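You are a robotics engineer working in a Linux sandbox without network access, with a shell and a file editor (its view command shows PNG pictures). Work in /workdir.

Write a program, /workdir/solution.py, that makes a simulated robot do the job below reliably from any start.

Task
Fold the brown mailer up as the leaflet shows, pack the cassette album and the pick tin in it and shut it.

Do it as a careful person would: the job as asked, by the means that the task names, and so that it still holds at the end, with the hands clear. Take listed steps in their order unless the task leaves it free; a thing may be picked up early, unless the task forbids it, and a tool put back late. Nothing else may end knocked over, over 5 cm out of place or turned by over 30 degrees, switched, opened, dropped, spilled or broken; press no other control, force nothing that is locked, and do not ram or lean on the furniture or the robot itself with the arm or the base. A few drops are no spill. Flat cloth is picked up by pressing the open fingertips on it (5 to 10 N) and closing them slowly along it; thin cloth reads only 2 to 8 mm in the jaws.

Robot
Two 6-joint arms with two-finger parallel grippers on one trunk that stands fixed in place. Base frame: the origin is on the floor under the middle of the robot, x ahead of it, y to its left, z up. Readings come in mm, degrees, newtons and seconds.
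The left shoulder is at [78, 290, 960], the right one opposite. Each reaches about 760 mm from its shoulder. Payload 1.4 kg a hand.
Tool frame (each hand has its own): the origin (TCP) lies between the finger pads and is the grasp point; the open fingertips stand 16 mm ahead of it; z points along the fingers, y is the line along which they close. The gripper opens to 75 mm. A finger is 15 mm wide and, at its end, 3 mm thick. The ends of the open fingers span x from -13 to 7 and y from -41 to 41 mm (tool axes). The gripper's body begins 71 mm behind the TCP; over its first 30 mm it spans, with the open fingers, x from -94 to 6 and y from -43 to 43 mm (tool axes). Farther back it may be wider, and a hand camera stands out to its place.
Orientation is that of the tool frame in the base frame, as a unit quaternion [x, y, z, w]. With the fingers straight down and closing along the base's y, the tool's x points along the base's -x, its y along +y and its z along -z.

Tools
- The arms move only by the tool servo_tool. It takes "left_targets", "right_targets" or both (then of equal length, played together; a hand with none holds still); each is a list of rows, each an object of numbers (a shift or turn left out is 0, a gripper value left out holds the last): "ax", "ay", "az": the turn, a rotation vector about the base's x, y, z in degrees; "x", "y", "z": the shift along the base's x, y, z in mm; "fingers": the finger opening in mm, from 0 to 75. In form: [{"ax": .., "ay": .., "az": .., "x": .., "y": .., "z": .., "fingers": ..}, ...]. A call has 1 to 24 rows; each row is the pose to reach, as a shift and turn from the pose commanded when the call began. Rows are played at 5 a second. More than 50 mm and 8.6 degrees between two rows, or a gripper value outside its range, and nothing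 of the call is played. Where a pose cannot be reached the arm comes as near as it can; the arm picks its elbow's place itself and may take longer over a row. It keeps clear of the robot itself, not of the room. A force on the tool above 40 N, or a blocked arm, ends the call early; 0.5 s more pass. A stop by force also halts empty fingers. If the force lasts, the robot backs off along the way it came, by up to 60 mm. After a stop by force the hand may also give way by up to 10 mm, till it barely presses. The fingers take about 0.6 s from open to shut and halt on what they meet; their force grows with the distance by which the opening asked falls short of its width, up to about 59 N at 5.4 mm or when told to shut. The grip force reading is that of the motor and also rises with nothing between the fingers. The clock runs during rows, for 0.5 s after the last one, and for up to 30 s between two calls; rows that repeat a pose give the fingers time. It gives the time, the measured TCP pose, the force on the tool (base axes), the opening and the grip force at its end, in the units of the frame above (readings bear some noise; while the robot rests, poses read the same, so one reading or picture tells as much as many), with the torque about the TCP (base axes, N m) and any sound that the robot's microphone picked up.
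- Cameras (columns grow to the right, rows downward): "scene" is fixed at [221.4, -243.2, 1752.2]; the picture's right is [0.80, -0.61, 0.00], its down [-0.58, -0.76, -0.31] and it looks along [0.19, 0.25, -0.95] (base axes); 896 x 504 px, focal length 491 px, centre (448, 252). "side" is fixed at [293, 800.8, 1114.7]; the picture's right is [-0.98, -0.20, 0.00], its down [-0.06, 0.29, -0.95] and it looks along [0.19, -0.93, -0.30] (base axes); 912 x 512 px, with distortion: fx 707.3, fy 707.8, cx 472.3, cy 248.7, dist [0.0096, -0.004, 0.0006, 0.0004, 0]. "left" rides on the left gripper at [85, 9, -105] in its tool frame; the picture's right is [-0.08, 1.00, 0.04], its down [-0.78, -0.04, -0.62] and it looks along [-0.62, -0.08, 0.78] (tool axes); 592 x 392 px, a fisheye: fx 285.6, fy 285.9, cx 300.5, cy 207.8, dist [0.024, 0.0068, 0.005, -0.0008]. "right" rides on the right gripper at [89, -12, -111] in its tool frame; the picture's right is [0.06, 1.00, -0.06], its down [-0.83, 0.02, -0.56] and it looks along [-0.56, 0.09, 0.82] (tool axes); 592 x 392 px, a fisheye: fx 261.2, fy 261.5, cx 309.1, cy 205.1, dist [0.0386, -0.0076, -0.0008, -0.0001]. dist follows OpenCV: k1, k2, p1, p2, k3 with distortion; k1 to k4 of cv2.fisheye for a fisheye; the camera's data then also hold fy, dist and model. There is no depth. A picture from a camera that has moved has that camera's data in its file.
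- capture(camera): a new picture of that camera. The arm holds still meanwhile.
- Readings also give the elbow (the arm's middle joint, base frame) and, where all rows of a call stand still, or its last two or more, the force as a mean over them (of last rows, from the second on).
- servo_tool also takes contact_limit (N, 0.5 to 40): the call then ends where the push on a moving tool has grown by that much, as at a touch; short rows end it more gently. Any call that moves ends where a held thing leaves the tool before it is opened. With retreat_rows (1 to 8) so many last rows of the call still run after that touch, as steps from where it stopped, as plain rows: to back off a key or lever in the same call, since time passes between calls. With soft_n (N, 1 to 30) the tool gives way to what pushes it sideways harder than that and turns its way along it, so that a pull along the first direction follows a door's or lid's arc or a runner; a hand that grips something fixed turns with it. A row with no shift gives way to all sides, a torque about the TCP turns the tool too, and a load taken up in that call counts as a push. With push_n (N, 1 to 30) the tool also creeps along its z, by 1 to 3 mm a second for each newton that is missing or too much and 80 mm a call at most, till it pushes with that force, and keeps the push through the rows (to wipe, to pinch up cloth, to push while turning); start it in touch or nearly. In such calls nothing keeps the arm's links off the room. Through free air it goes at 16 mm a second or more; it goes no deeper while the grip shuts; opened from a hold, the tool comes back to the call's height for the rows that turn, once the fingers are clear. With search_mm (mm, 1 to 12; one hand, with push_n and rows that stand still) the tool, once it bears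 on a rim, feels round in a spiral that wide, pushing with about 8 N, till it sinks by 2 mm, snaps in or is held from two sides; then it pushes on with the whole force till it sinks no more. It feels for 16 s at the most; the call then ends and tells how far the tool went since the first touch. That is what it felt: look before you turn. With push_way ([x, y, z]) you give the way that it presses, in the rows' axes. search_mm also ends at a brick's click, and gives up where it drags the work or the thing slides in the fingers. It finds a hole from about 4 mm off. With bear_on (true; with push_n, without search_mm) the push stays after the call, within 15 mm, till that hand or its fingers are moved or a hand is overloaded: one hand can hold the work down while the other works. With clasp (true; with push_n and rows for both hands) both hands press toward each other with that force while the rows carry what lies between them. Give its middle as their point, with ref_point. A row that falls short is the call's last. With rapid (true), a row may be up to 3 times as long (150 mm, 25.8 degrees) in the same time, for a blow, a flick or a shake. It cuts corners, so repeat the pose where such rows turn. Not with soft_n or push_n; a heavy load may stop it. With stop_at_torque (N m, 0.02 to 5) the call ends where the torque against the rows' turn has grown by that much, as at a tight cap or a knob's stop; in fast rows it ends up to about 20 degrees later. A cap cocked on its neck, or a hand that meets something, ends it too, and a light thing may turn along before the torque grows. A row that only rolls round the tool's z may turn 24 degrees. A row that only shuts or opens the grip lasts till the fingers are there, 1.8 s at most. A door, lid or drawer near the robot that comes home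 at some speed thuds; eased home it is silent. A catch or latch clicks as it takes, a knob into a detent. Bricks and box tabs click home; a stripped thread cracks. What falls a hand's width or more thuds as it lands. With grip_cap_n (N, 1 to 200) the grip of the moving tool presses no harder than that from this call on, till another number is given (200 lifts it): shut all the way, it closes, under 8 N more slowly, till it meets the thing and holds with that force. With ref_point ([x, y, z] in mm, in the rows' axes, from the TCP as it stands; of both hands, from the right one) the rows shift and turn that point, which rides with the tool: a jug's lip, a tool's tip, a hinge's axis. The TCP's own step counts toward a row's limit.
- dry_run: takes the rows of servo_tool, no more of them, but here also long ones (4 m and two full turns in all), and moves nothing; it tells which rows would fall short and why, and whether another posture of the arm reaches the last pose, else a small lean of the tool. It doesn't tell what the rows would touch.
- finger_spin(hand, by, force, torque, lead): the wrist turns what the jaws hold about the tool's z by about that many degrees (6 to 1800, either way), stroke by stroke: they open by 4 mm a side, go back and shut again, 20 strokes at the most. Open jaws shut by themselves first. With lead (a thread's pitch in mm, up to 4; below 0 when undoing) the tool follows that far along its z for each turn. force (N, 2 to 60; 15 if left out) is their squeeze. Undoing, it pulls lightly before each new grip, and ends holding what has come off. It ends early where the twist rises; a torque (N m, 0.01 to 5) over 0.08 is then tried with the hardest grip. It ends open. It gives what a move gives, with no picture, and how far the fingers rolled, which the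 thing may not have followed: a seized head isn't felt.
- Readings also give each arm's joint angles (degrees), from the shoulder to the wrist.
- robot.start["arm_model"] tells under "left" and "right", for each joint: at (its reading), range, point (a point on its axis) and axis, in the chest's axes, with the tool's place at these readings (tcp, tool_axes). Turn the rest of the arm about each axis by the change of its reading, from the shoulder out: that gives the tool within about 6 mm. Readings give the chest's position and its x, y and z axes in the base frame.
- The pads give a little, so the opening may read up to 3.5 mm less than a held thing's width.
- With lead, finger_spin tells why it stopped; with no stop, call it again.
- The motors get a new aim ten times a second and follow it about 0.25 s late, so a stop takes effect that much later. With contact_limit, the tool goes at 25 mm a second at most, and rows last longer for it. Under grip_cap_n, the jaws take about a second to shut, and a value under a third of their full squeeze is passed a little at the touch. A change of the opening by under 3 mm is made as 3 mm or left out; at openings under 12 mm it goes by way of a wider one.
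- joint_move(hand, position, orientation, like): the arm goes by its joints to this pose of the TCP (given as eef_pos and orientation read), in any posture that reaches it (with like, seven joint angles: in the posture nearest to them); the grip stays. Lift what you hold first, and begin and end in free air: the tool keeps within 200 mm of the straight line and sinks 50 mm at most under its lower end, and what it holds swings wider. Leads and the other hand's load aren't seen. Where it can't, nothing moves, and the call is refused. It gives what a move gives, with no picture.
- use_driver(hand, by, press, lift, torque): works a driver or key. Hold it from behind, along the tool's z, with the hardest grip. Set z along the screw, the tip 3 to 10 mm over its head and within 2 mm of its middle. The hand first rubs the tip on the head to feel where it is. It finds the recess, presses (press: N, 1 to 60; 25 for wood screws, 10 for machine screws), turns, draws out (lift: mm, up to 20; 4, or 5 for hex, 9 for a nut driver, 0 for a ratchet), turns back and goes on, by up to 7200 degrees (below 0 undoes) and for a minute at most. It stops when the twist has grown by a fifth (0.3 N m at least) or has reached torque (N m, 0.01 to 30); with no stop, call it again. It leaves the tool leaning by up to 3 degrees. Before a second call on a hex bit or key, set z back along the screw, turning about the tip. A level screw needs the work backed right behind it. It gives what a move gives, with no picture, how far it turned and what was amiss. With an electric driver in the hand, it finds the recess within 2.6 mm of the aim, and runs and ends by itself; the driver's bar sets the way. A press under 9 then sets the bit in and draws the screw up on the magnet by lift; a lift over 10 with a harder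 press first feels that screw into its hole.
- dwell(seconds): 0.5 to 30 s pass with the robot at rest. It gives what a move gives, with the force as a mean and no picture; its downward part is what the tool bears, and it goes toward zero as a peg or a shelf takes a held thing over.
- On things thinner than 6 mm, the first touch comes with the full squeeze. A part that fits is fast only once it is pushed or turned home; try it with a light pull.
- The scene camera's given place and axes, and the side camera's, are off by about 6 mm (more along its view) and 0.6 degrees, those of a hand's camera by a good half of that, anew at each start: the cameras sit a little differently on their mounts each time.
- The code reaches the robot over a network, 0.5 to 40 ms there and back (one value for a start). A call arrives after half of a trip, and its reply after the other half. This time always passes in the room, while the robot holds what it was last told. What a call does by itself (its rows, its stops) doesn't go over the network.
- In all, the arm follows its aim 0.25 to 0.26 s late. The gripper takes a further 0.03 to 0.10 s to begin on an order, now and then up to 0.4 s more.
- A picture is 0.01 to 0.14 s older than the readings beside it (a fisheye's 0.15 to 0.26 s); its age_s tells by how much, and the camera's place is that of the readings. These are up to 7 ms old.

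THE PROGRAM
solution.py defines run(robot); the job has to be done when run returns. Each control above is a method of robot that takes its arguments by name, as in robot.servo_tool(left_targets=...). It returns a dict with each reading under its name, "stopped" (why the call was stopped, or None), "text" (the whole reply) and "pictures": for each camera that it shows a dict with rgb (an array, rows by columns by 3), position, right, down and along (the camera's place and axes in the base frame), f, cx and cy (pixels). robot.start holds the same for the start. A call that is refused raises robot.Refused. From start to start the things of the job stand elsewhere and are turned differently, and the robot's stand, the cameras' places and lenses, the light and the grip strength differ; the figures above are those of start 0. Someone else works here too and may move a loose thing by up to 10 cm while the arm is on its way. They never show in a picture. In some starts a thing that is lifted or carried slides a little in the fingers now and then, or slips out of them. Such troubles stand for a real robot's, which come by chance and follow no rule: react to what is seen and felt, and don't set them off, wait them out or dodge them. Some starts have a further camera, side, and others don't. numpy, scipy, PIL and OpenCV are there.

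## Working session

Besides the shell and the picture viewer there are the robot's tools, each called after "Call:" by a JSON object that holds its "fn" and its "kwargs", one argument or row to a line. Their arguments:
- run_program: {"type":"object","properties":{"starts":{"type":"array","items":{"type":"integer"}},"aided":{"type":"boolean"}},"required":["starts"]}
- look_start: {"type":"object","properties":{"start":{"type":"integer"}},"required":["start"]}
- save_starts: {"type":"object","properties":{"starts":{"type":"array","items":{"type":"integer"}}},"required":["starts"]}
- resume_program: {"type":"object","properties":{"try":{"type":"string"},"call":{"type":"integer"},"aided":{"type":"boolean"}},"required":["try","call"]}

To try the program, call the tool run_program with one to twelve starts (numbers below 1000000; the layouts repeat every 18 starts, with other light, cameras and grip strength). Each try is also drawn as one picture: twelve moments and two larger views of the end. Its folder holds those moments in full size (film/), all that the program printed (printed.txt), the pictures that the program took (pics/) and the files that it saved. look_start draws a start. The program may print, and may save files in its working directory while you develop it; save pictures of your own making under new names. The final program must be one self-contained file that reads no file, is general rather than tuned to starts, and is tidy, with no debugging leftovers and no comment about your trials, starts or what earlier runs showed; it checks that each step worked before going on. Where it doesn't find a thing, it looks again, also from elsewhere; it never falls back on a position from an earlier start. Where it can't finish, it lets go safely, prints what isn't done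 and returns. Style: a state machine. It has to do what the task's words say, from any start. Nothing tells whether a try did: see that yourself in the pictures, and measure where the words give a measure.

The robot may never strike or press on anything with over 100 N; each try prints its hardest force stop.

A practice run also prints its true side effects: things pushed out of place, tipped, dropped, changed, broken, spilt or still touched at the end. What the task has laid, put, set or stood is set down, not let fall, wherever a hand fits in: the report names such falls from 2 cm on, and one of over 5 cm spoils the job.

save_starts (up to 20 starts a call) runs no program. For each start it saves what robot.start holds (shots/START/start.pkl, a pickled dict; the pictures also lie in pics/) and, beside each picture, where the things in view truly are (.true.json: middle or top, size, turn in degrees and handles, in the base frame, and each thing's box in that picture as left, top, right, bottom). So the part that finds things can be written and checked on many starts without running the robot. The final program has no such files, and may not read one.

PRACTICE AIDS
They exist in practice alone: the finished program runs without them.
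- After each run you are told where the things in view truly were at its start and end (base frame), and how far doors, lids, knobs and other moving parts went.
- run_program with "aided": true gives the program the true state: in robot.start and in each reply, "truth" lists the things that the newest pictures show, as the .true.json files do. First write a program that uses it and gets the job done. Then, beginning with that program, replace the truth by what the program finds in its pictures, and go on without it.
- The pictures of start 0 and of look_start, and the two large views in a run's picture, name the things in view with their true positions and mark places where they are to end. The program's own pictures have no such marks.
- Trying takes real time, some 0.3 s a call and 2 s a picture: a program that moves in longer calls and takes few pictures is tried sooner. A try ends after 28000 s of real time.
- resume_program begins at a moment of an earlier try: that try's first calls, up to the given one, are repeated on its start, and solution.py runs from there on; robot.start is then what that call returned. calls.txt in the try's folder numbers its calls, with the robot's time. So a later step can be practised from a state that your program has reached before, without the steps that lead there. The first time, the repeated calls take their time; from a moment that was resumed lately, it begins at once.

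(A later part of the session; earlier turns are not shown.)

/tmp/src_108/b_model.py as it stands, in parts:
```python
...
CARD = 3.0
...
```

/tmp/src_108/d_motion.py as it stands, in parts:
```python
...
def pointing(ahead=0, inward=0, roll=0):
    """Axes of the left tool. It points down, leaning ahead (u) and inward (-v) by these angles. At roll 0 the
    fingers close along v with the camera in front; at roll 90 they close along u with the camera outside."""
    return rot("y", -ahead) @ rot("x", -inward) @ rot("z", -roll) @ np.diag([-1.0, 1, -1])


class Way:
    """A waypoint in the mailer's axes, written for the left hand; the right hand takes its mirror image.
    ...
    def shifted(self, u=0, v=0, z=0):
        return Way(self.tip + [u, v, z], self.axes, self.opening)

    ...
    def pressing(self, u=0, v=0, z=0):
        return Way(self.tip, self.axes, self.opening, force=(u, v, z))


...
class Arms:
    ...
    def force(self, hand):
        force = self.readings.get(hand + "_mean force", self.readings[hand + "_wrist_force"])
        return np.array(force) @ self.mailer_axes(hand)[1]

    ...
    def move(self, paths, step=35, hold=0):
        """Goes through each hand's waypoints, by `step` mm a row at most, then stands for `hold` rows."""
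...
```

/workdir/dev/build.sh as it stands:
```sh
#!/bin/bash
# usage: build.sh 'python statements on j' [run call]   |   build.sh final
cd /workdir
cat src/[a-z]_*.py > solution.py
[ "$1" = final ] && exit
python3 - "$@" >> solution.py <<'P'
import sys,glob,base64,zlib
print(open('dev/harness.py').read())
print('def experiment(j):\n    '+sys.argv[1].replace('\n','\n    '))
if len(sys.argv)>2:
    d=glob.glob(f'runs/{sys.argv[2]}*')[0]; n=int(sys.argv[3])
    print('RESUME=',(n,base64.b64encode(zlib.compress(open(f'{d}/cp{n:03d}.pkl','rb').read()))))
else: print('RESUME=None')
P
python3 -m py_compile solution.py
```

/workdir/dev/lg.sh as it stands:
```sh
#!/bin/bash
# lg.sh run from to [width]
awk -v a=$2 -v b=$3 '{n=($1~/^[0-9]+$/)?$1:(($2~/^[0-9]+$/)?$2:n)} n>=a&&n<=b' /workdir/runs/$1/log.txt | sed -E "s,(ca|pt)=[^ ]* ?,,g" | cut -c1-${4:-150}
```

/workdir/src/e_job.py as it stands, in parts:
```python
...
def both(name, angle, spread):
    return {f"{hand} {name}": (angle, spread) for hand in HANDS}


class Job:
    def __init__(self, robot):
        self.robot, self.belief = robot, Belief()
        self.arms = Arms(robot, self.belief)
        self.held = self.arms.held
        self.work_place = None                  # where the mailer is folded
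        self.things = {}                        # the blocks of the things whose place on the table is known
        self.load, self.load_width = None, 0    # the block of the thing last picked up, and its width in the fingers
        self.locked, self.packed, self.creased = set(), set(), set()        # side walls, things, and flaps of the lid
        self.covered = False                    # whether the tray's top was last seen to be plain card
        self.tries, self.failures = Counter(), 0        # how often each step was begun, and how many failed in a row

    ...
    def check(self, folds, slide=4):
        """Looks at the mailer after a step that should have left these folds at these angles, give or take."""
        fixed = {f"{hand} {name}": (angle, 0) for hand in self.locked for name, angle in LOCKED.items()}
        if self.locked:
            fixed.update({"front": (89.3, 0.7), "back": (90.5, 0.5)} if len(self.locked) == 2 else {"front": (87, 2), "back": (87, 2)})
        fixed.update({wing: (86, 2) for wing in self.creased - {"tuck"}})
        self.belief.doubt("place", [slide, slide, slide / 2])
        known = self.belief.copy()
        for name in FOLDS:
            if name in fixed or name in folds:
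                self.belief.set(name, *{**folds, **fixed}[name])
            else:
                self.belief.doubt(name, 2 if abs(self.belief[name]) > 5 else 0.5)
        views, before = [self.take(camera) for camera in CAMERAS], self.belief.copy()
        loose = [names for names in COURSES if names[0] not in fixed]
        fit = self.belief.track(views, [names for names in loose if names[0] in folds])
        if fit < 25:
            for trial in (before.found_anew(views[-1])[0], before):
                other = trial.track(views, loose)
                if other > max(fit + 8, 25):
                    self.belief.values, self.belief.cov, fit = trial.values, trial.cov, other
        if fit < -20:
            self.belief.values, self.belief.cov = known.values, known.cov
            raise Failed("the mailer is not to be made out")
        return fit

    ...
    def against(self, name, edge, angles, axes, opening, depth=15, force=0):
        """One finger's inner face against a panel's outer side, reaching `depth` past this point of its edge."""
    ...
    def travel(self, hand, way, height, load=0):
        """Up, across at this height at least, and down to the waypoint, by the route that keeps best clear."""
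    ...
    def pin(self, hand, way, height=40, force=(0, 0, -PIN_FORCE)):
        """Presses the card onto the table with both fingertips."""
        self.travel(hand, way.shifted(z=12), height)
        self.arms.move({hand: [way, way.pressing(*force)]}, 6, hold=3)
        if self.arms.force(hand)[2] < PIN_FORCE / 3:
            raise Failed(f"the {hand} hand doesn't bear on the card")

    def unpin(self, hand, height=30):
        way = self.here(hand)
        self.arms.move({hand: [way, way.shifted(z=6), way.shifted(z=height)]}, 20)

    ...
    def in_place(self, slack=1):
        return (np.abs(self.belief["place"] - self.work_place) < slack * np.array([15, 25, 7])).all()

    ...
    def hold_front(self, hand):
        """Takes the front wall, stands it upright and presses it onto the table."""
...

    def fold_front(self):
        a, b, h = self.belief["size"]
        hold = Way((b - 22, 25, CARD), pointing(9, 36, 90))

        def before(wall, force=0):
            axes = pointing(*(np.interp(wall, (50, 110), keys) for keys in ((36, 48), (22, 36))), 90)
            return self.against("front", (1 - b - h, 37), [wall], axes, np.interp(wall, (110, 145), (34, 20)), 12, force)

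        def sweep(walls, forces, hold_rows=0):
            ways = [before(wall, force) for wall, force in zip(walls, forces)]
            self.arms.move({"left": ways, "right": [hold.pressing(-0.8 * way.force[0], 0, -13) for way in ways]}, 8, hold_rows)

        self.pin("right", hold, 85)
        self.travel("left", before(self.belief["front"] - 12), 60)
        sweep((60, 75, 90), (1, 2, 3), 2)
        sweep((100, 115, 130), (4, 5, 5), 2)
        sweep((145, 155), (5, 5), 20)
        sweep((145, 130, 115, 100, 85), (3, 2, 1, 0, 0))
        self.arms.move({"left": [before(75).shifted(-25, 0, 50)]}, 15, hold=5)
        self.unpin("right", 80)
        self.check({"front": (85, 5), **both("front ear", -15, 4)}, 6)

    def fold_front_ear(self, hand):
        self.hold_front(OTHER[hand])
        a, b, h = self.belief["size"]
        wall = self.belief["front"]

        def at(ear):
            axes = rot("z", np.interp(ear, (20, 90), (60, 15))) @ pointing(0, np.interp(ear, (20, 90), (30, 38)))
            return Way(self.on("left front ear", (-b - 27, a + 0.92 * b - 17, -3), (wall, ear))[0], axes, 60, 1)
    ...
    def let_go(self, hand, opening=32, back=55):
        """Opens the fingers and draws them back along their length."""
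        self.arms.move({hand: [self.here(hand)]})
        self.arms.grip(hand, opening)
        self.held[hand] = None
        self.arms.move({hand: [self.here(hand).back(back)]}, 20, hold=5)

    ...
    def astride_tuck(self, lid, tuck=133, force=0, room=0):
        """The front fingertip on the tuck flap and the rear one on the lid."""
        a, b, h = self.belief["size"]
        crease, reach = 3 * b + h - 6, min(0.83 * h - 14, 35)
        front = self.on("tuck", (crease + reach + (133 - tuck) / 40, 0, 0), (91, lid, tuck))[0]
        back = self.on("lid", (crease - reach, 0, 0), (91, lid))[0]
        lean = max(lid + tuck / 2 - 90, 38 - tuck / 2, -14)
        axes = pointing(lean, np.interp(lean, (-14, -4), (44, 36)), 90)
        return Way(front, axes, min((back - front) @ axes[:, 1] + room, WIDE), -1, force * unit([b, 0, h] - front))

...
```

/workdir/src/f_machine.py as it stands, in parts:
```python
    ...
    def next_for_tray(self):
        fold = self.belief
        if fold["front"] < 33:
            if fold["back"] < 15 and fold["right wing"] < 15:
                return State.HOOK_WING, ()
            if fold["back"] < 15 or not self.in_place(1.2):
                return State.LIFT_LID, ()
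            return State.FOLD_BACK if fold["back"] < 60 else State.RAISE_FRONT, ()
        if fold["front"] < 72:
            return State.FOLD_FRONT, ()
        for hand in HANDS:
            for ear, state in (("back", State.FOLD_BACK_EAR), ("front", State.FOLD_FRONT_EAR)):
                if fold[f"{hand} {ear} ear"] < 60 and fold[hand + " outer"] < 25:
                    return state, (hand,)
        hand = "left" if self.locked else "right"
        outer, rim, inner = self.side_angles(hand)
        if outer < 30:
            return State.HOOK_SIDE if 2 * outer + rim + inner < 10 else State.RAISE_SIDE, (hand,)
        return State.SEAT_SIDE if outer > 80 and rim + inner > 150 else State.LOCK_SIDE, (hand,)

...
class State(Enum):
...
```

```bash
cd /workdir && cp -r src /tmp/src_113 && python3 - <<'P'
from dev.ed import *
sub('fold_front','''
    def fold_front(self):
        """Bends the front wall far enough in to stay upright. That has worked if the mailer didn't turn away meanwhile."""
        (a, b, h), yaw, number = self.belief["size"], self.belief["place"][2], self.tries[State.FOLD_FRONT, ()]
        hold, press = Way((b - 22, 23, CARD), pointing(9, 36, 90)), 14 if number == 1 else 19

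        def before(wall, force=0):
            axes = pointing(*(np.interp(wall, (50, 110), keys) for keys in ((36, 48), (22, 36))), 90)
            return self.against("front", (1 - b - h, 35), [wall], axes, np.interp(wall, (110, 145), (34, 20)), 12, force)

        def sweep(walls, forces, hold_rows=0):
            ways = [before(wall, force) for wall, force in zip(walls, forces)]
            self.arms.move({"left": ways, "right": [hold.pressing(-0.8 * way.force[0], 0, -press) for way in ways]}, 8, hold_rows)

        self.pin("right", hold, 85)
        self.travel("left", before(min(self.belief["front"] - 12, 60)), 60)
        sweep((60, 75, 90), (1, 2, 3), 2)
        sweep((100, 115, 130), (4, 5, 5), 2)
        sweep((145, 155), (5, 5), 20)
        sweep((145, 130, 115, 100, 85), (3, 2, 1, 0, 0))
        self.arms.move({"left": [before(75).shifted(-25, 0, 50)]}, 15, hold=5)
        self.unpin("right", 80)
        self.check({"front": (85, 5), **both("front ear", -15, 4)}, 6)
        if abs(self.belief["place"][2] - yaw) < 5.5 or number > 2:
            self.creased.add("front")
        elif not self.in_place():
            self.hold_front("left")
            self.let_go("left")
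''')
rep('''for wing in self.creased - {"tuck"}})''','''for wing in self.creased if wing.endswith("wing")})''')
rep('''# side walls, things, and flaps of the lid''','''# side walls, things, and well-bent creases''')
rep('''if fold["front"] < 72:''','''if fold["front"] < 72 or "front" not in self.creased:''','f_machine.py')
P
dev/build.sh 'STOP.append("FOLD_FRONT_EAR"); j.run()' 113_start64 104
```

```text
(no output)
```

Call:
{"fn": "resume_program", "kwargs": {
  "try": "113_start64",
  "call": 104,
  "aided": true
}}

```text
start 64: the program ran to its end; ended at 316 s after 36 calls; force stops 0; side effects: order front is still touched; picture: runs/114_start64/film.png
truly, at the start (base frame, mm): brown mailer middle [448.0, 128.0, 739.0], turned -91.0 degrees; cassette album middle [489.0, 434.0, 770.0], turned -74.0 degrees; brown mailer inside top [452.0, 128.0, 740.0], turned -91.0 degrees; pick tin middle [594.0, -239.0, 745.0], turned -95.0 degrees; brown mailer right front ear middle [364.0, 9.0, 739.0], turned to -0.0 degrees (shut 90.0, open 0.0); brown mailer right inner wall middle [443.0, -65.0, 739.0], turned to 0.0 degrees (shut 90.0, open 0.0); brown mailer right wall top middle [444.0, -33.0, 739.0], turned to 0.0 degrees (shut 90.0, open 0.0); brown mailer right outer wall middle [445.0, -1.0, 739.0], turned to -0.0 degrees (shut 90.0, open 0.0); brown mailer right back ear middle [526.0, 5.0, 739.0], turned to 0.0 degrees (shut 90.0, open 0.0); brown mailer front wall middle [366.0, 130.0, 739.0], turned to 0.0 degrees (shut 90.0, open 0.0); brown mailer back wall middle [530.0, 126.0, 739.0], turned to -0.0 degrees (shut 90.0, open 0.0); brown mailer right lid wing middle [609.0, 14.0, 739.0], turned to 0.0 degrees (shut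 90.0, open 0.0); brown mailer left front ear middle [370.0, 250.0, 739.0], turned to -0.0 degrees (shut 90.0, open 0.0); brown mailer left inner wall middle [453.0, 320.0, 739.0], turned to 0.0 degrees (shut 90.0, open 0.0); brown mailer lid middle [611.0, 124.0, 739.0], turned to -0.0 degrees (shut 90.0, open 0.0); brown mailer left wall top middle [452.0, 289.0, 739.0], turned to 0.0 degrees (shut 90.0, open 0.0)
truly, at the end (base frame, mm): brown mailer middle [428.0, -5.0, 739.0], turned -90.0 degrees; cassette album middle [489.0, 434.0, 770.0], turned -74.0 degrees; brown mailer inside top [432.0, -5.0, 740.0], turned -90.0 degrees; pick tin middle [531.0, -335.0, 745.0], turned 179.0 degrees; brown mailer right front ear middle [374.0, -126.0, 766.0], turned to -0.5 degrees (shut 90.0, open 0.0); brown mailer front wall middle [374.0, -6.0, 767.0], turned to 88.5 degrees (shut 90.0, open 0.0); brown mailer left inner wall middle [427.0, 187.0, 739.0], turned to 0.2 degrees (shut 90.0, open 0.0); brown mailer right outer wall middle [429.0, -134.0, 739.0], turned to 0.2 degrees (shut 90.0, open 0.0); brown mailer left wall top middle [427.0, 156.0, 739.0], turned to 0.4 degrees (shut 90.0, open 0.0); brown mailer left back ear middle [470.0, 94.0, 773.0], turned to 84.0 degrees (shut 90.0, open 0.0); brown mailer left outer wall middle [427.0, 124.0, 739.0], turned to 0.1 degrees (shut 90.0, open 0.0); brown mailer left lid wing middle [524.0, 105.0, 840.0], turned to 0.1 degrees (shut 90.0, open 0.0); brown mailer left front ear middle [373.0, 115.0, 766.0], turned to -0.5 degrees (shut 90.0, open 0.0); brown mailer right wall top middle [429.0, -166.0, 739.0], turned to -0.0 degrees (shut 90.0, open 0.0); brown mailer right back ear middle [493.0, -126.0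, 764.0], turned to -0.8 degrees (shut 90.0, open 0.0); brown mailer back wall middle [493.0, -5.0, 765.0], turned to 67.0 degrees (shut 90.0, open 0.0)
truly, parts that move: brown mailer right front ear turns from 90 (shut) to 0 (open) degrees: -0 at the start, -14.5 to -0 on the way, -0.5 at the end; brown mailer right inner wall turns from 90 (shut) to 0 (open) degrees: 0 at the start, 0 to 0 on the way, 0 at the end; brown mailer right wall top turns from 90 (shut) to 0 (open) degrees: 0 at the start, 0 to 0 on the way, -0 at the end; brown mailer right outer wall turns from 90 (shut) to 0 (open) degrees: -0 at the start, -0 to 0.2 on the way, 0.2 at the end; brown mailer right back ear turns from 90 (shut) to 0 (open) degrees: 0 at the start, -14.2 to 0 on the way, -0.8 at the end; brown mailer front wall turns from 90 (shut) to 0 (open) degrees: 0 at the start, 0 to 141.7 on the way, 88.5 at the end; brown mailer back wall turns from 90 (shut) to 0 (open) degrees: -0 at the start, -0 to 141.6 on the way, 67 at the end; brown mailer right lid wing turns from 90 (shut) to 0 (open) degrees: 0 at the start, 0 to 69.8 on the way, 34.4 at the end
```

```bash
cd /workdir && cut -c1-220 runs/114_start64/log.txt | head -40; dev/lg.sh 113_start64 104 112 200 >/dev/null; python3 -m dev.sq 113
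```

```text
104 STATE FOLD_FRONT t=250
105 travel r(31 25 13) g3 e(-1 2 -2) F(-1 0 0)  bm=[422,-7,739]-91/0 ca=[489,434,770]-74/0 pt=[531,-335,745]179/0 rbe=-1 F=55 B=67 rlw=34 lfe=1 lbe=-1
106 pin r(26 27 -1) g3 e(-6 4 -4) F(1 0 12)  
107 travel l(-79 37 36) g34 e(-2 2 -2) F(0 0 1)  
108 sweep l(-46 38 55) g34 e(-2 3 -3) F(-3 0 1) r(25 25 -1) g3 e(-7 2 -4) F(2 1 10)  F=82
109 sweep l(-21 37 42) g26 e(-2 2 -6) F(-5 2 4) r(24 26 -1) g3 e(-8 3 -4) F(3 0 9)  bm=[427,-6,739]-94/0 F=119
110 sweep l(-7 35 32) g20 e(1 0 1) F(-9 4 10) r(26 27 -1) g3 e(-6 4 -4) F(2 1 10)  bm=[431,-7,739]-95/0 rfe=-14 F=142 lfe=-14
111 sweep l(-46 30 63) g32 e(2 -5 6) F(0 1 -2) r(27 27 -1) g3 e(-5 4 -4) F(0 1 10)  rfe=0 F=81 lfe=0
112 fold_front l(-78 31 110) g32 e(3 -4 4) F(0 0 -1)  
113 unpin r(32 26 83) g3 e(6 -1 4) F(0 0 0)  
116 SEE 56 e(-1 0 0)  | F:85 lfe:-8 rfe:-7 |  3s
116 STATE FOLD_BACK_EAR left t=274
117 travel l(2 199 111) g58 e(2 -1 1) F(-2 0 0)  
118 travel r(-61 46 73) g36 e(-1 -2 3) F(0 0 1)  
119 hold_front r(-56 50 30) g36 e(1 1 -1) F(0 0 1)  
121 drag r(-48 49 31) g2 e(7 1 1) F(-1 0 1)  bm=[434,-5,740]-91/1 F=87
124 SEE 69 e(-1 0 0)  | F:87 |  2s
125 drag r(-51 50 31) g2 e(3 1 0) F(2 -1 -1)  bm=[424,-6,739]-90/0 F=88
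128 SEE 67 e(-1 1 0)  | F:87 |  2s
129 hold_front r(-52 52 28) g2 e(3 4 -3) F(1 -1 9)  bm=[429,-6,739]-90/0
132 SEE 67 e(-1 1 0)  | F:87 |  2s
133 travel l(90 175 43) g4 e(-1 0 0) F(0 0 0)  
134 fold_back_ear l(89 128 20) g4 e(-2 -1 0) F(-2 0 2)  
135 fold_back_ear l(28 104 35) g3 e(-1 0 -2) F(1 1 -1)  bm=[428,-5,739]-90/0 B=77 lbe=88
136 fold_back_ear l(44 66 32) g3 e(1 -1 0) F(-2 1 1)  B=67 lbe=149
137 fold_back_ear l(13 178 85) g4 e(-1 1 -1) F(2 0 -1)  lbe=84
140 SEE 80 e(0 0 0)  | lbe:85 B:68 |  3s
140 STATE FOLD_FRONT_EAR left t=316
END bm=[428,-5,739]-90/0 ca=[489,434,770]-74/0 pt=[531,-335,745]179/0 rbe=-1 F=88 B=67 rlw=34 lbe=84
113_start55 h61 bel B90.7 L-4.0 T65 true B90.7 L-4.9 T62 | r39/51 L-0 T116 r36/51 L2 T134
113_start56 h56 bel B90.9 L-5.5 T63 true B90.8 L-5.9 T62 | r37/47 L-2 T114 r32/47 L1 T133
113_start57 h56 bel B90.9 L-3.6 T62 true B90.7 L-4.8 T62 | r41/47 L-2 T116 r33/47 L1 T133
113_start59 h55 bel B90.7 L-6.5 T65 true B90.7 L-7.1 T64 | r37/46 L-3 T111 r35/46 L-0 T135
113_start60 h57 bel B90.5 L-3.3 T64 true B90.7 L-4.7 T63 | r52/47 L-11 T83 r52/47 L-11 T74
113_start63 h62 bel B90.7 L-4.0 T65 true B90.8 L-5.3 T63 | r38/51 L-0 T116 r36/51 L1 T137
113_start65 h55 bel B90.7 L-5.9 T64 true B90.7 L-7.3 T62 | r40/46 L-4 T117 r34/46 L-2 T132
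113_start66 h62 bel B90.9 L-6.3 T66 true B90.7 L-6.8 T64 | r38/52 L-3 T113 r34/52 L1 T130
113_start67 h58 bel B91.0 L-4.3 T64 true B90.7 L-4.8 T62 | r38/48 L-1 T115 r34/48 L3 T132
113_start68 h60 bel B90.7 L-5.5 T64 true B90.8 L-6.4 T63 | r42/50 L-4 T112 r40/50 L-2 T138
113_start71 h62 bel B90.9 L-4.3 T65 true B90.8 L-4.9 T63 | r41/51 L-2 T118 r36/51 L1 T137
```

```bash
cd /workdir && dev/build.sh 'STOP.append("FOLD_BACK_EAR"); j.hold_front("left"); j.let_go("left"); j.run()' 113_start64 116; n=$(grep -m1 "STATE SHUT_LID" runs/113_start60/log.txt | awk '{print $1}'); dev/lg.sh 113_start60 $n $((n+45)) 220
```

```text
381 SEE 50 e(0 -1 -1)  | T:63 L:-3 |  3s
381 STATE SHUT_LID left t=798
382 let_go r(-64 37 28) g2 e(1 -1 1) F(-1 1 6)  
384 let_go r(-63 74 71) g32 e(2 1 0) F(0 0 -1)  L=-5
385 travel r(4 201 110) g60 e(4 1 0) F(-1 0 0)  
388 SEE 63 e(-1 0 -1)  |  |  1s
389 travel r(-95 16 18) g3 e(-5 1 -2) F(0 0 1)  
390 shut_lid r(-70 13 23) g3 e(4 -2 3) F(-1 0 1)  
391 travel l(71 3 213) g51 e(-1 3 -4) F(2 -1 0) M2  
   !! 392 stopped in row 14 (left hand): the held thing left the tool; the commanded pose is now the
392 squeeze_tuck l(60 -1 160) g52 e(7 -1 1) F(1 0 1) M-0  bm=[426,5,749]-91/0 rwt=81 L=-11 T=83
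393 squeeze_tuck l(53 -6 154) g46 e(19 -7 4) F(5 -2 7)  bm=[421,7,749]-92/0 F=90 T=74
394 leave_lid l(49 1 243) g75 e(-1 1 -1) F(-2 1 0) M-2  bm=[421,8,749]-92/0 L=-7 T=64
FAIL While trying to shut the lid: the fingers didn't get astride the tuck flap
394 STATE RECOVER t=830
395 let_go l(51 0 246) g75 e(3 -2 3) F(-2 1 0) M1  
   ?? 397 ['left hand out of reach, approached as far as the arm can: row 3 (row 3: joint 4 at its end (1 is at the shoulder); short by 11.0 mm and 1.0 degrees)']
397 let_go l(44 22 264) g75 e(-7 -4 -19) F(2 -2 1) M-12  B=90
   ?? 398 ['left hand out of reach, approached as far as the arm can: row 1 (row 1: joint 4 at its end (1 is at the shoulder); short by 8.0 mm and 0.0 degrees)']
398 let_go r(-75 15 19) g3 e(0 0 0) F(-1 1 1)  
400 let_go r(-86 45 51) g15 e(1 2 0) F(1 -1 -1)  bm=[426,8,749]-91/0 
401 travel l(-1 197 106) g59 e(-1 -3 -4) F(0 0 0) M3  
402 travel r(2 203 110) g60 e(2 3 0) F(-2 0 0)  
405 SEE 68 e(-2 -1 -1)  | F:88 B:91 L:-7 T:67 lfe:90 lbe:90 llw:87 low:90 lwt:80 liw:99 rfe:90 rbe:90 rlw:85 row:90 rwt:80 riw:99 |  3s
405 STATE SHUT_LID left t=845
408 SEE 68 e(-2 -1 -1)  |  |  1s
409 travel r(-92 15 18) g4 e(-3 0 -2) F(0 0 0)  
410 shut_lid r(-70 12 24) g4 e(4 -3 4) F(-1 1 0)  
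411 travel l(79 -4 210) g53 e(0 -4 -3) F(0 0 0) M-14  
412 squeeze_tuck l(52 6 157) g50 e(-6 6 -3) F(0 1 3) M-7  bm=[427,8,749]-92/0 L=-1 T=123
413 squeeze_tuck l(56 -4 158) g27 e(2 2 2) F(2 0 3) M-3  bm=[428,4,749]-93/0 L=-2 T=137
414 lower_lid l(-6 2 129) g28 e(-2 2 4) F(2 -1 3)  bm=[424,13,749]-91/0 L=35 T=133
415 shut_lid r(-80 154 62) g4 e(5 -1 2) F(0 -2 0)  B=91
416 travel r(4 199 112) g60 e(4 -1 2) F(-1 0 0)  
417 lower_lid l(-19 1 115) g28 e(-4 1 3) F(0 0 4)  rlw=87 L=46 T=132
418 lower_lid l(-40 3 66) g28 e(-8 3 -6) F(-1 0 2)  bm=[425,15,749]-91/0 rlw=88 L=78 T=129
419 shut_lid l(-52 5 75) g66 e(4 5 3) F(0 0 1)  bm=[427,15,749]-90/0 L=77 T=99
420 press_home l(-60 6 54) g66 e(-3 6 1) F(2 -1 2)  bm=[423,17,749]-90/0 F=89 llw=89 rlw=89 L=91 T=89
421 press_home l(-56 2 65) g66 e(1 2 4) F(0 0 -2)  
422 unpin l(-53 2 130) g66 e(3 0 5) F(-1 0 -1)  
423 travel l(1 203 114) g60 e(1 3 4) F(-1 0 0)  
```

Call:
{"fn": "resume_program", "kwargs": {
  "try": "113_start64",
  "call": 116,
  "aided": true
}}

```text
start 64: the program ran to its end; ended at 324 s after 27 calls; force stops 0; side effects: none; picture: runs/115_start64/film.png
truly, at the start (base frame, mm): brown mailer middle [448.0, 128.0, 739.0], turned -91.0 degrees; cassette album middle [489.0, 434.0, 770.0], turned -74.0 degrees; brown mailer inside top [452.0, 128.0, 740.0], turned -91.0 degrees; pick tin middle [594.0, -239.0, 745.0], turned -95.0 degrees; brown mailer right front ear middle [364.0, 9.0, 739.0], turned to -0.0 degrees (shut 90.0, open 0.0); brown mailer right inner wall middle [443.0, -65.0, 739.0], turned to 0.0 degrees (shut 90.0, open 0.0); brown mailer right wall top middle [444.0, -33.0, 739.0], turned to 0.0 degrees (shut 90.0, open 0.0); brown mailer right outer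 wall middle [445.0, -1.0, 739.0], turned to -0.0 degrees (shut 90.0, open 0.0); brown mailer right back ear middle [526.0, 5.0, 739.0], turned to 0.0 degrees (shut 90.0, open 0.0); brown mailer front wall middle [366.0, 130.0, 739.0], turned to 0.0 degrees (shut 90.0, open 0.0); brown mailer back wall middle [530.0, 126.0, 739.0], turned to -0.0 degrees (shut 90.0, open 0.0); brown mailer right lid wing middle [609.0, 14.0, 739.0], turned to 0.0 degrees (shut 90.0, open 0.0); brown mailer left front ear middle [370.0, 250.0, 739.0], turned to -0.0 degrees (shut 90.0, open 0.0); brown mailer left inner wall middle [453.0, 320.0, 739.0], turned to 0.0 degrees (shut 90.0, open 0.0); brown mailer lid middle [611.0, 124.0, 739.0], turned to -0.0 degrees (shut 90.0, open 0.0); brown mailer left wall top middle [452.0, 289.0, 739.0], turned to 0.0 degrees (shut 90.0, open 0.0)
truly, at the end (base frame, mm): brown mailer middle [434.0, -2.0, 739.0], turned -94.0 degrees; cassette album middle [489.0, 434.0, 770.0], turned -74.0 degrees; brown mailer inside top [437.0, -2.0, 740.0], turned -94.0 degrees; pick tin middle [531.0, -335.0, 745.0], turned 179.0 degrees; brown mailer lid middle [528.0, -8.0, 840.0], turned to -0.3 degrees (shut 90.0, open 0.0); brown mailer back wall middle [498.0, -6.0, 765.0], turned to 68.1 degrees (shut 90.0, open 0.0); brown mailer right lid wing middle [510.0, -114.0, 845.0], turned to 34.3 degrees (shut 90.0, open 0.0); brown mailer front wall middle [378.0, 2.0, 767.0], turned to 84.4 degrees (shut 90.0, open 0.0); brown mailer right back ear middle [489.0, -127.0, 764.0], turned to -0.8 degrees (shut 90.0, open 0.0); brown mailer right outer wall middle [424.0, -131.0, 739.0], turned to 0.2 degrees (shut 90.0, open 0.0); brown mailer right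 front ear middle [365.0, -118.0, 765.0], turned to -10.7 degrees (shut 90.0, open 0.0); brown mailer tuck flap middle [557.0, -11.0, 911.0], turned to 0.0 degrees (shut 90.0, open 0.0); brown mailer left front ear middle [382.0, 123.0, 765.0], turned to -10.7 degrees (shut 90.0, open 0.0); brown mailer right wall top middle [422.0, -162.0, 739.0], turned to 0.0 degrees (shut 90.0, open 0.0); brown mailer left lid wing middle [536.0, 101.0, 841.0], turned to 0.1 degrees (shut 90.0, open 0.0); brown mailer right inner wall middle [420.0, -194.0, 739.0], turned to 0.0 degrees (shut 90.0, open 0.0)
truly, parts that move: brown mailer right front ear turns from 90 (shut) to 0 (open) degrees: -0 at the start, -26.1 to -0 on the way, -10.7 at the end; brown mailer right inner wall turns from 90 (shut) to 0 (open) degrees: 0 at the start, 0 to 0 on the way, 0 at the end; brown mailer right wall top turns from 90 (shut) to 0 (open) degrees: 0 at the start, 0 to 0 on the way, 0 at the end; brown mailer right outer wall turns from 90 (shut) to 0 (open) degrees: -0 at the start, -0 to 0.3 on the way, 0.2 at the end; brown mailer right back ear turns from 90 (shut) to 0 (open) degrees: 0 at the start, -0.8 to 0 on the way, -0.8 at the end; brown mailer front wall turns from 90 (shut) to 0 (open) degrees: 0 at the start, 0 to 145.8 on the way, 84.4 at the end; brown mailer back wall turns from 90 (shut) to 0 (open) degrees: -0 at the start, -0 to 68.1 on the way, 68.1 at the end; brown mailer right lid wing turns from 90 (shut) to 0 (open) degrees: 0 at the start, 0 to 34.4 on the way, 34.3 at the end
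```

```bash
cd /workdir && cut -c1-220 runs/115_start64/log.txt | head -40
```

```text
117 travel r(-1 199 113) g60 e(-1 -1 3) F(2 0 -1)  bm=[439,-6,739]-100/0 ca=[489,434,770]-74/0 pt=[531,-335,745]179/0 rbe=-1 F=73 B=67 rlw=34 lbe=-1
118 travel l(-66 47 70) g35 e(-1 -1 1) F(0 0 1)  
119 hold_front l(-58 48 31) g35 e(1 0 0) F(-1 0 0)  
121 drag l(-52 46 33) g2 e(3 -3 2) F(2 -1 -1)  bm=[426,-5,740]-91/1 F=86
124 SEE 62 e(0 0 0)  | F:85 |  2s
125 hold_front l(-53 50 29) g2 e(1 2 -2) F(1 -2 8)  bm=[427,-3,739]-91/0 F=88
128 SEE 71 e(0 -1 0)  | F:87 |  2s
129 let_go l(-52 48 31) g2 e(2 -1 2) F(-1 0 0)  
131 let_go l(-48 81 78) g32 e(4 -1 3) F(0 0 -1)  bm=[430,-1,739]-93/0 F=73
131 STATE FOLD_FRONT t=298
132 travel r(32 22 15) g3 e(1 -1 0) F(0 0 0)  B=68
133 pin r(25 26 -3) g2 e(-7 3 -6) F(0 2 17)  
134 travel l(-66 35 48) g32 e(-1 0 -1) F(0 0 1)  
135 sweep l(-41 39 60) g33 e(3 4 2) F(-1 0 1) r(23 27 -4) g2 e(-9 4 -7) F(2 1 18)  F=84
136 sweep l(-16 41 44) g26 e(2 6 -3) F(-4 2 3) r(23 26 -5) g2 e(-9 3 -8) F(1 2 19)  F=126
137 sweep l(-4 39 33) g20 e(4 4 2) F(-10 5 11) r(24 28 -5) g2 e(-8 5 -8) F(1 2 20)  bm=[434,-2,739]-94/0 rfe=-26 F=146 lfe=-26
138 sweep l(-42 30 66) g35 e(6 -5 8) F(0 0 -2) r(25 28 -4) g2 e(-6 5 -7) F(1 3 20)  rfe=-11 F=85 lfe=-11
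139 fold_front l(-76 31 111) g35 e(5 -4 6) F(1 0 -1)  F=84
140 unpin r(30 26 78) g3 e(4 -1 2) F(0 -1 -1)  
143 SEE 70 e(0 0 -1)  | F:83 lfe:-10 rfe:-8 |  4s
143 STATE FOLD_BACK_EAR left t=324
END bm=[434,-2,739]-94/0 ca=[489,434,770]-74/0 pt=[531,-335,745]179/0 rfe=-11 rbe=-1 F=84 B=68 rlw=34 lfe=-11 lbe=-1
```

```bash
cd /workdir && python3 - <<'P'
from dev.ed import *
rep("min(0.83 * h - 14, 35)","min(0.83 * h - 15, 35)")
P
dev/build.sh 'j.run()'; du -sh runs; df -h /workdir | tail -1
```

```text
18G	runs
/dev/vda        252G   21G   61G  25% /
```

Call:
{"fn": "run_program", "kwargs": {
  "starts": [72,73,74,75,76,77,78,79,80,81,82,83],
  "aided": true
}}

```text
start 72: the program ran to its end; ended at 846 s after 398 calls; force stops 0; side effects: none; picture: runs/116_start72/film.png
truly, at the start (base frame, mm): brown mailer middle [386.0, 23.0, 739.0], turned -93.0 degrees; cassette album middle [509.0, 304.0, 771.0], turned -88.0 degrees; brown mailer inside top [390.0, 23.0, 740.0], turned -93.0 degrees; pick tin middle [470.0, -324.0, 746.0], turned 140.0 degrees; brown mailer right front ear middle [296.0, -93.0, 739.0], turned to -0.0 degrees (shut 90.0, open 0.0); brown mailer right outer wall middle [380.0, -104.0, 739.0], turned to -0.0 degrees (shut 90.0, open 0.0); brown mailer right wall top middle [378.0, -137.0, 739.0], turned to 0.0 degrees (shut 90.0, open 0.0); brown mailer right inner wall middle [377.0, -169.0, 739.0], turned to 0.0 degrees (shut 90.0, open 0.0); brown mailer front wall middle [301.0, 27.0, 739.0], turned to 0.0 degrees (shut 90.0, open 0.0); brown mailer right back ear middle [465.0, -101.0, 739.0], turned to 0.0 degrees (shut 90.0, open 0.0); brown mailer back wall middle [472.0, 19.0, 739.0], turned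 to -0.0 degrees (shut 90.0, open 0.0); brown mailer right lid wing middle [552.0, -94.0, 739.0], turned to 0.0 degrees (shut 90.0, open 0.0); brown mailer left front ear middle [308.0, 147.0, 739.0], turned to -0.0 degrees (shut 90.0, open 0.0); brown mailer lid middle [556.0, 15.0, 739.0], turned to -0.0 degrees (shut 90.0, open 0.0); brown mailer left outer wall middle [393.0, 151.0, 739.0], turned to -0.0 degrees (shut 90.0, open 0.0); brown mailer left back ear middle [477.0, 139.0, 739.0], turned to 0.0 degrees (shut 90.0, open 0.0)
truly, at the end (base frame, mm): brown mailer middle [391.0, 5.0, 739.0], turned -87.0 degrees; cassette album middle [408.0, 1.0, 749.0], turned 91.0 degrees; brown mailer inside top [394.0, 5.0, 740.0], turned -87.0 degrees; pick tin middle [400.0, 11.0, 766.0], turned -178.0 degrees; brown mailer left wall top middle [385.0, 100.0, 798.0], turned to 80.2 degrees (shut 90.0, open 0.0); brown mailer left front ear middle [354.0, 98.0, 767.0], turned to 89.5 degrees (shut 90.0, open 0.0); brown mailer left outer wall middle [385.0, 103.0, 768.0], turned to 89.6 degrees (shut 90.0, open 0.0); brown mailer right wall top middle [396.0, -90.0, 798.0], turned to 80.5 degrees (shut 90.0, open 0.0); brown mailer right front ear middle [364.0, -92.0, 767.0], turned to 89.5 degrees (shut 90.0, open 0.0); brown mailer left inner wall middle [386.0, 96.0, 770.0], turned to 99.0 degrees (shut 90.0, open 0.0); brown mailer left lid wing middle [386.0, 92.0, 774.0], turned to 89.0 degrees (shut 90.0, open 0.0); brown mailer right outer wall middle [396.0, -93.0, 768.0], turned to 89.6 degrees (shut 90.0, open 0.0); brown mailer left back ear middle [416.0, 102.0, 766.0], turned to 89.5 degrees (shut 90.0, open 0.0); brown mailer right inner wall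 middle [396.0, -86.0, 770.0], turned to 98.7 degrees (shut 90.0, open 0.0); brown mailer right lid wing middle [396.0, -82.0, 774.0], turned to 89.2 degrees (shut 90.0, open 0.0); brown mailer right back ear middle [427.0, -88.0, 766.0], turned to 89.5 degrees (shut 90.0, open 0.0)
truly, parts that move: brown mailer right front ear turns from 90 (shut) to 0 (open) degrees: -0 at the start, -27.9 to 153.3 on the way, 89.5 at the end; brown mailer right outer wall turns from 90 (shut) to 0 (open) degrees: -0 at the start, -0 to 90.4 on the way, 89.6 at the end; brown mailer right wall top turns from 90 (shut) to 0 (open) degrees: 0 at the start, 0 to 103.1 on the way, 80.5 at the end; brown mailer right inner wall turns from 90 (shut) to 0 (open) degrees: 0 at the start, -3.4 to 109.5 on the way, 98.7 at the end; brown mailer front wall turns from 90 (shut) to 0 (open) degrees: 0 at the start, 0 to 146.6 on the way, 89.2 at the end; brown mailer right back ear turns from 90 (shut) to 0 (open) degrees: 0 at the start, -18.5 to 146.7 on the way, 89.5 at the end; brown mailer back wall turns from 90 (shut) to 0 (open) degrees: -0 at the start, -0 to 143.1 on the way, 91.2 at the end; brown mailer right lid wing turns from 90 (shut) to 0 (open) degrees: 0 at the start, 0 to 167.3 on the way, 89.2 at the end

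start 73: the program ran to its end; ended at 811 s after 372 calls; force stops 0; side effects: none; picture: runs/116_start73/film.png
truly, at the start (base frame, mm): brown mailer middle [449.0, -113.0, 750.0], turned -90.0 degrees; cassette album middle [571.0, 206.0, 782.0], turned -89.0 degrees; brown mailer inside top [453.0, -113.0, 751.0], turned -90.0 degrees; pick tin middle [613.0, -450.0, 756.0], turned -142.0 degrees; brown mailer right inner wall middle [451.0, -301.0, 750.0], turned to 0.0 degrees (shut 90.0, open 0.0); brown mailer right front ear middle [363.0, -228.0, 750.0], turned to -0.0 degrees (shut 90.0, open 0.0); brown mailer right wall top middle [450.0, -268.0, 750.0], turned to 0.0 degrees (shut 90.0, open 0.0); brown mailer right outer wall middle [450.0, -235.0, 750.0], turned to -0.0 degrees (shut 90.0, open 0.0); hi-hat stand top cymbal middle [382.0, 816.0, 869.0], slid to -0.0 (shut 0.0, open 28.0); brown mailer left inner wall middle [447.0, 75.0, 750.0], turned to 0.0 degrees (shut 90.0, open 0.0)
truly, at the end (base frame, mm): brown mailer middle [422.0, -15.0, 750.0], turned -89.0 degrees; cassette album middle [434.0, -20.0, 760.0], turned -89.0 degrees; brown mailer inside top [426.0, -15.0, 751.0], turned -89.0 degrees; pick tin middle [424.0, -19.0, 776.0], turned -178.0 degrees; brown mailer right wall top middle [424.0, -103.0, 810.0], turned to 79.9 degrees (shut 90.0, open 0.0); brown mailer right front ear middle [391.0, -104.0, 779.0], turned to 89.5 degrees (shut 90.0, open 0.0); brown mailer right outer wall middle [424.0, -107.0, 780.0], turned to 89.6 degrees (shut 90.0, open 0.0); brown mailer right inner wall middle [424.0, -99.0, 781.0], turned to 99.3 degrees (shut 90.0, open 0.0); brown mailer right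 lid wing middle [424.0, -95.0, 785.0], turned to 89.0 degrees (shut 90.0, open 0.0); brown mailer left wall top middle [421.0, 73.0, 810.0], turned to 80.3 degrees (shut 90.0, open 0.0); brown mailer left front ear middle [388.0, 72.0, 779.0], turned to 89.5 degrees (shut 90.0, open 0.0); brown mailer right back ear middle [456.0, -103.0, 778.0], turned to 89.5 degrees (shut 90.0, open 0.0); brown mailer left outer wall middle [421.0, 76.0, 780.0], turned to 89.6 degrees (shut 90.0, open 0.0); brown mailer left inner wall middle [421.0, 69.0, 781.0], turned to 98.9 degrees (shut 90.0, open 0.0); brown mailer left lid wing middle [421.0, 65.0, 785.0], turned to 89.0 degrees (shut 90.0, open 0.0); hi-hat stand top cymbal middle [382.0, 816.0, 869.0], slid to -0.0 (shut 0.0, open 28.0)
truly, parts that move: brown mailer right inner wall turns from 90 (shut) to 0 (open) degrees: 0 at the start, -1.9 to 110.5 on the way, 99.3 at the end; brown mailer right front ear turns from 90 (shut) to 0 (open) degrees: -0 at the start, -28.1 to 152.4 on the way, 89.5 at the end; brown mailer right wall top turns from 90 (shut) to 0 (open) degrees: 0 at the start, 0 to 102.1 on the way, 79.9 at the end; brown mailer right outer wall turns from 90 (shut) to 0 (open) degrees: -0 at the start, -0 to 90.4 on the way, 89.6 at the end; hi-hat stand top cymbal slides from 0 (shut) to 28 (open) mm: -0 at the start, -0 to -0 on the way, -0 at the end; brown mailer left inner wall turns from 90 (shut) to 0 (open) degrees: 0 at the start, -3.3 to 109.9 on the way, 98.9 at the end; brown mailer front wall turns from 90 (shut) to 0 (open) degrees: 0 at the start, 0 to 147.1 on the way, 89.2 at the end; brown mailer right back ear turns from 90 (shut) to 0 (open) degrees: 0 at the start, -21.5 to 151.9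 on the way, 89.5 at the end

start 74: the program ran to its end; ended at 855 s after 388 calls; force stops 0; side effects: none; picture: runs/116_start74/film.png
truly, at the start (base frame, mm): brown mailer middle [336.0, 31.0, 732.0], turned -83.0 degrees; cassette album middle [438.0, 333.0, 764.0], turned -77.0 degrees; brown mailer inside top [340.0, 31.0, 733.0], turned -83.0 degrees; pick tin middle [485.0, -270.0, 738.0], turned -80.0 degrees; brown mailer left inner wall middle [312.0, 216.0, 732.0], turned to 0.0 degrees (shut 90.0, open 0.0); brown mailer right inner wall middle [360.0, -154.0, 732.0], turned to 0.0 degrees (shut 90.0, open 0.0); brown mailer left wall top middle [316.0, 185.0, 732.0], turned to 0.0 degrees (shut 90.0, open 0.0); brown mailer right wall top middle [356.0, -123.0, 732.0], turned to 0.0 degrees (shut 90.0, open 0.0); brown mailer left outer wall middle [320.0, 155.0, 732.0], turned to -0.0 degrees (shut 90.0, open 0.0); brown mailer left front ear middle [236.0, 139.0, 732.0], turned to -0.0 degrees (shut 90.0, open 0.0)
truly, at the end (base frame, mm): brown mailer middle [415.0, 2.0, 732.0], turned -93.0 degrees; cassette album middle [431.0, 8.0, 742.0], turned 87.0 degrees; brown mailer inside top [419.0, 2.0, 733.0], turned -93.0 degrees; pick tin middle [410.0, 3.0, 758.0], turned 4.0 degrees; brown mailer left wall top middle [419.0, 96.0, 788.0], turned to 79.6 degrees (shut 90.0, open 0.0); brown mailer right wall top middle [410.0, -92.0, 788.0], turned to 80.3 degrees (shut 90.0, open 0.0); brown mailer right front ear middle [377.0, -90.0, 759.0], turned to 89.5 degrees (shut 90.0, open 0.0); brown mailer left outer wall middle [419.0, 99.0, 760.0], turned to 89.6 degrees (shut 90.0, open 0.0); brown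 mailer right outer wall middle [410.0, -95.0, 760.0], turned to 89.6 degrees (shut 90.0, open 0.0); brown mailer left inner wall middle [419.0, 92.0, 761.0], turned to 99.5 degrees (shut 90.0, open 0.0); brown mailer left lid wing middle [419.0, 88.0, 765.0], turned to 88.9 degrees (shut 90.0, open 0.0); brown mailer right inner wall middle [411.0, -88.0, 761.0], turned to 98.9 degrees (shut 90.0, open 0.0); brown mailer right lid wing middle [411.0, -84.0, 765.0], turned to 88.9 degrees (shut 90.0, open 0.0); brown mailer left back ear middle [452.0, 94.0, 758.0], turned to 89.5 degrees (shut 90.0, open 0.0); brown mailer right back ear middle [443.0, -93.0, 758.0], turned to 89.5 degrees (shut 90.0, open 0.0); snare drum second tension screw middle [634.0, 555.0, 694.0], turned to 0.0 degrees (shut 0.0, open 360.0)
truly, parts that move: brown mailer left inner wall turns from 90 (shut) to 0 (open) degrees: 0 at the start, -3.2 to 109.3 on the way, 99.5 at the end; brown mailer right inner wall turns from 90 (shut) to 0 (open) degrees: 0 at the start, -3.4 to 107.2 on the way, 98.9 at the end; brown mailer left wall top turns from 90 (shut) to 0 (open) degrees: 0 at the start, 0 to 101 on the way, 79.6 at the end; brown mailer right wall top turns from 90 (shut) to 0 (open) degrees: 0 at the start, 0 to 104.3 on the way, 80.3 at the end; brown mailer left outer wall turns from 90 (shut) to 0 (open) degrees: -0 at the start, -0 to 90.6 on the way, 89.6 at the end; brown mailer left front ear turns from 90 (shut) to 0 (open) degrees: -0 at the start, -28.5 to 155.7 on the way, 89.5 at the end; brown mailer left back ear turns from 90 (shut) to 0 (open) degrees: 0 at the start, -0.7 to 155.9 on the way, 89.5 at the end; brown mailer right front ear turns from 90 (shut)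 to 0 (open) degrees: -0 at the start, -28.5 to 151 on the way, 89.5 at the end

start 75: the program ran to its end; ended at 896 s after 391 calls; force stops 0; side effects: none; picture: runs/116_start75/film.png
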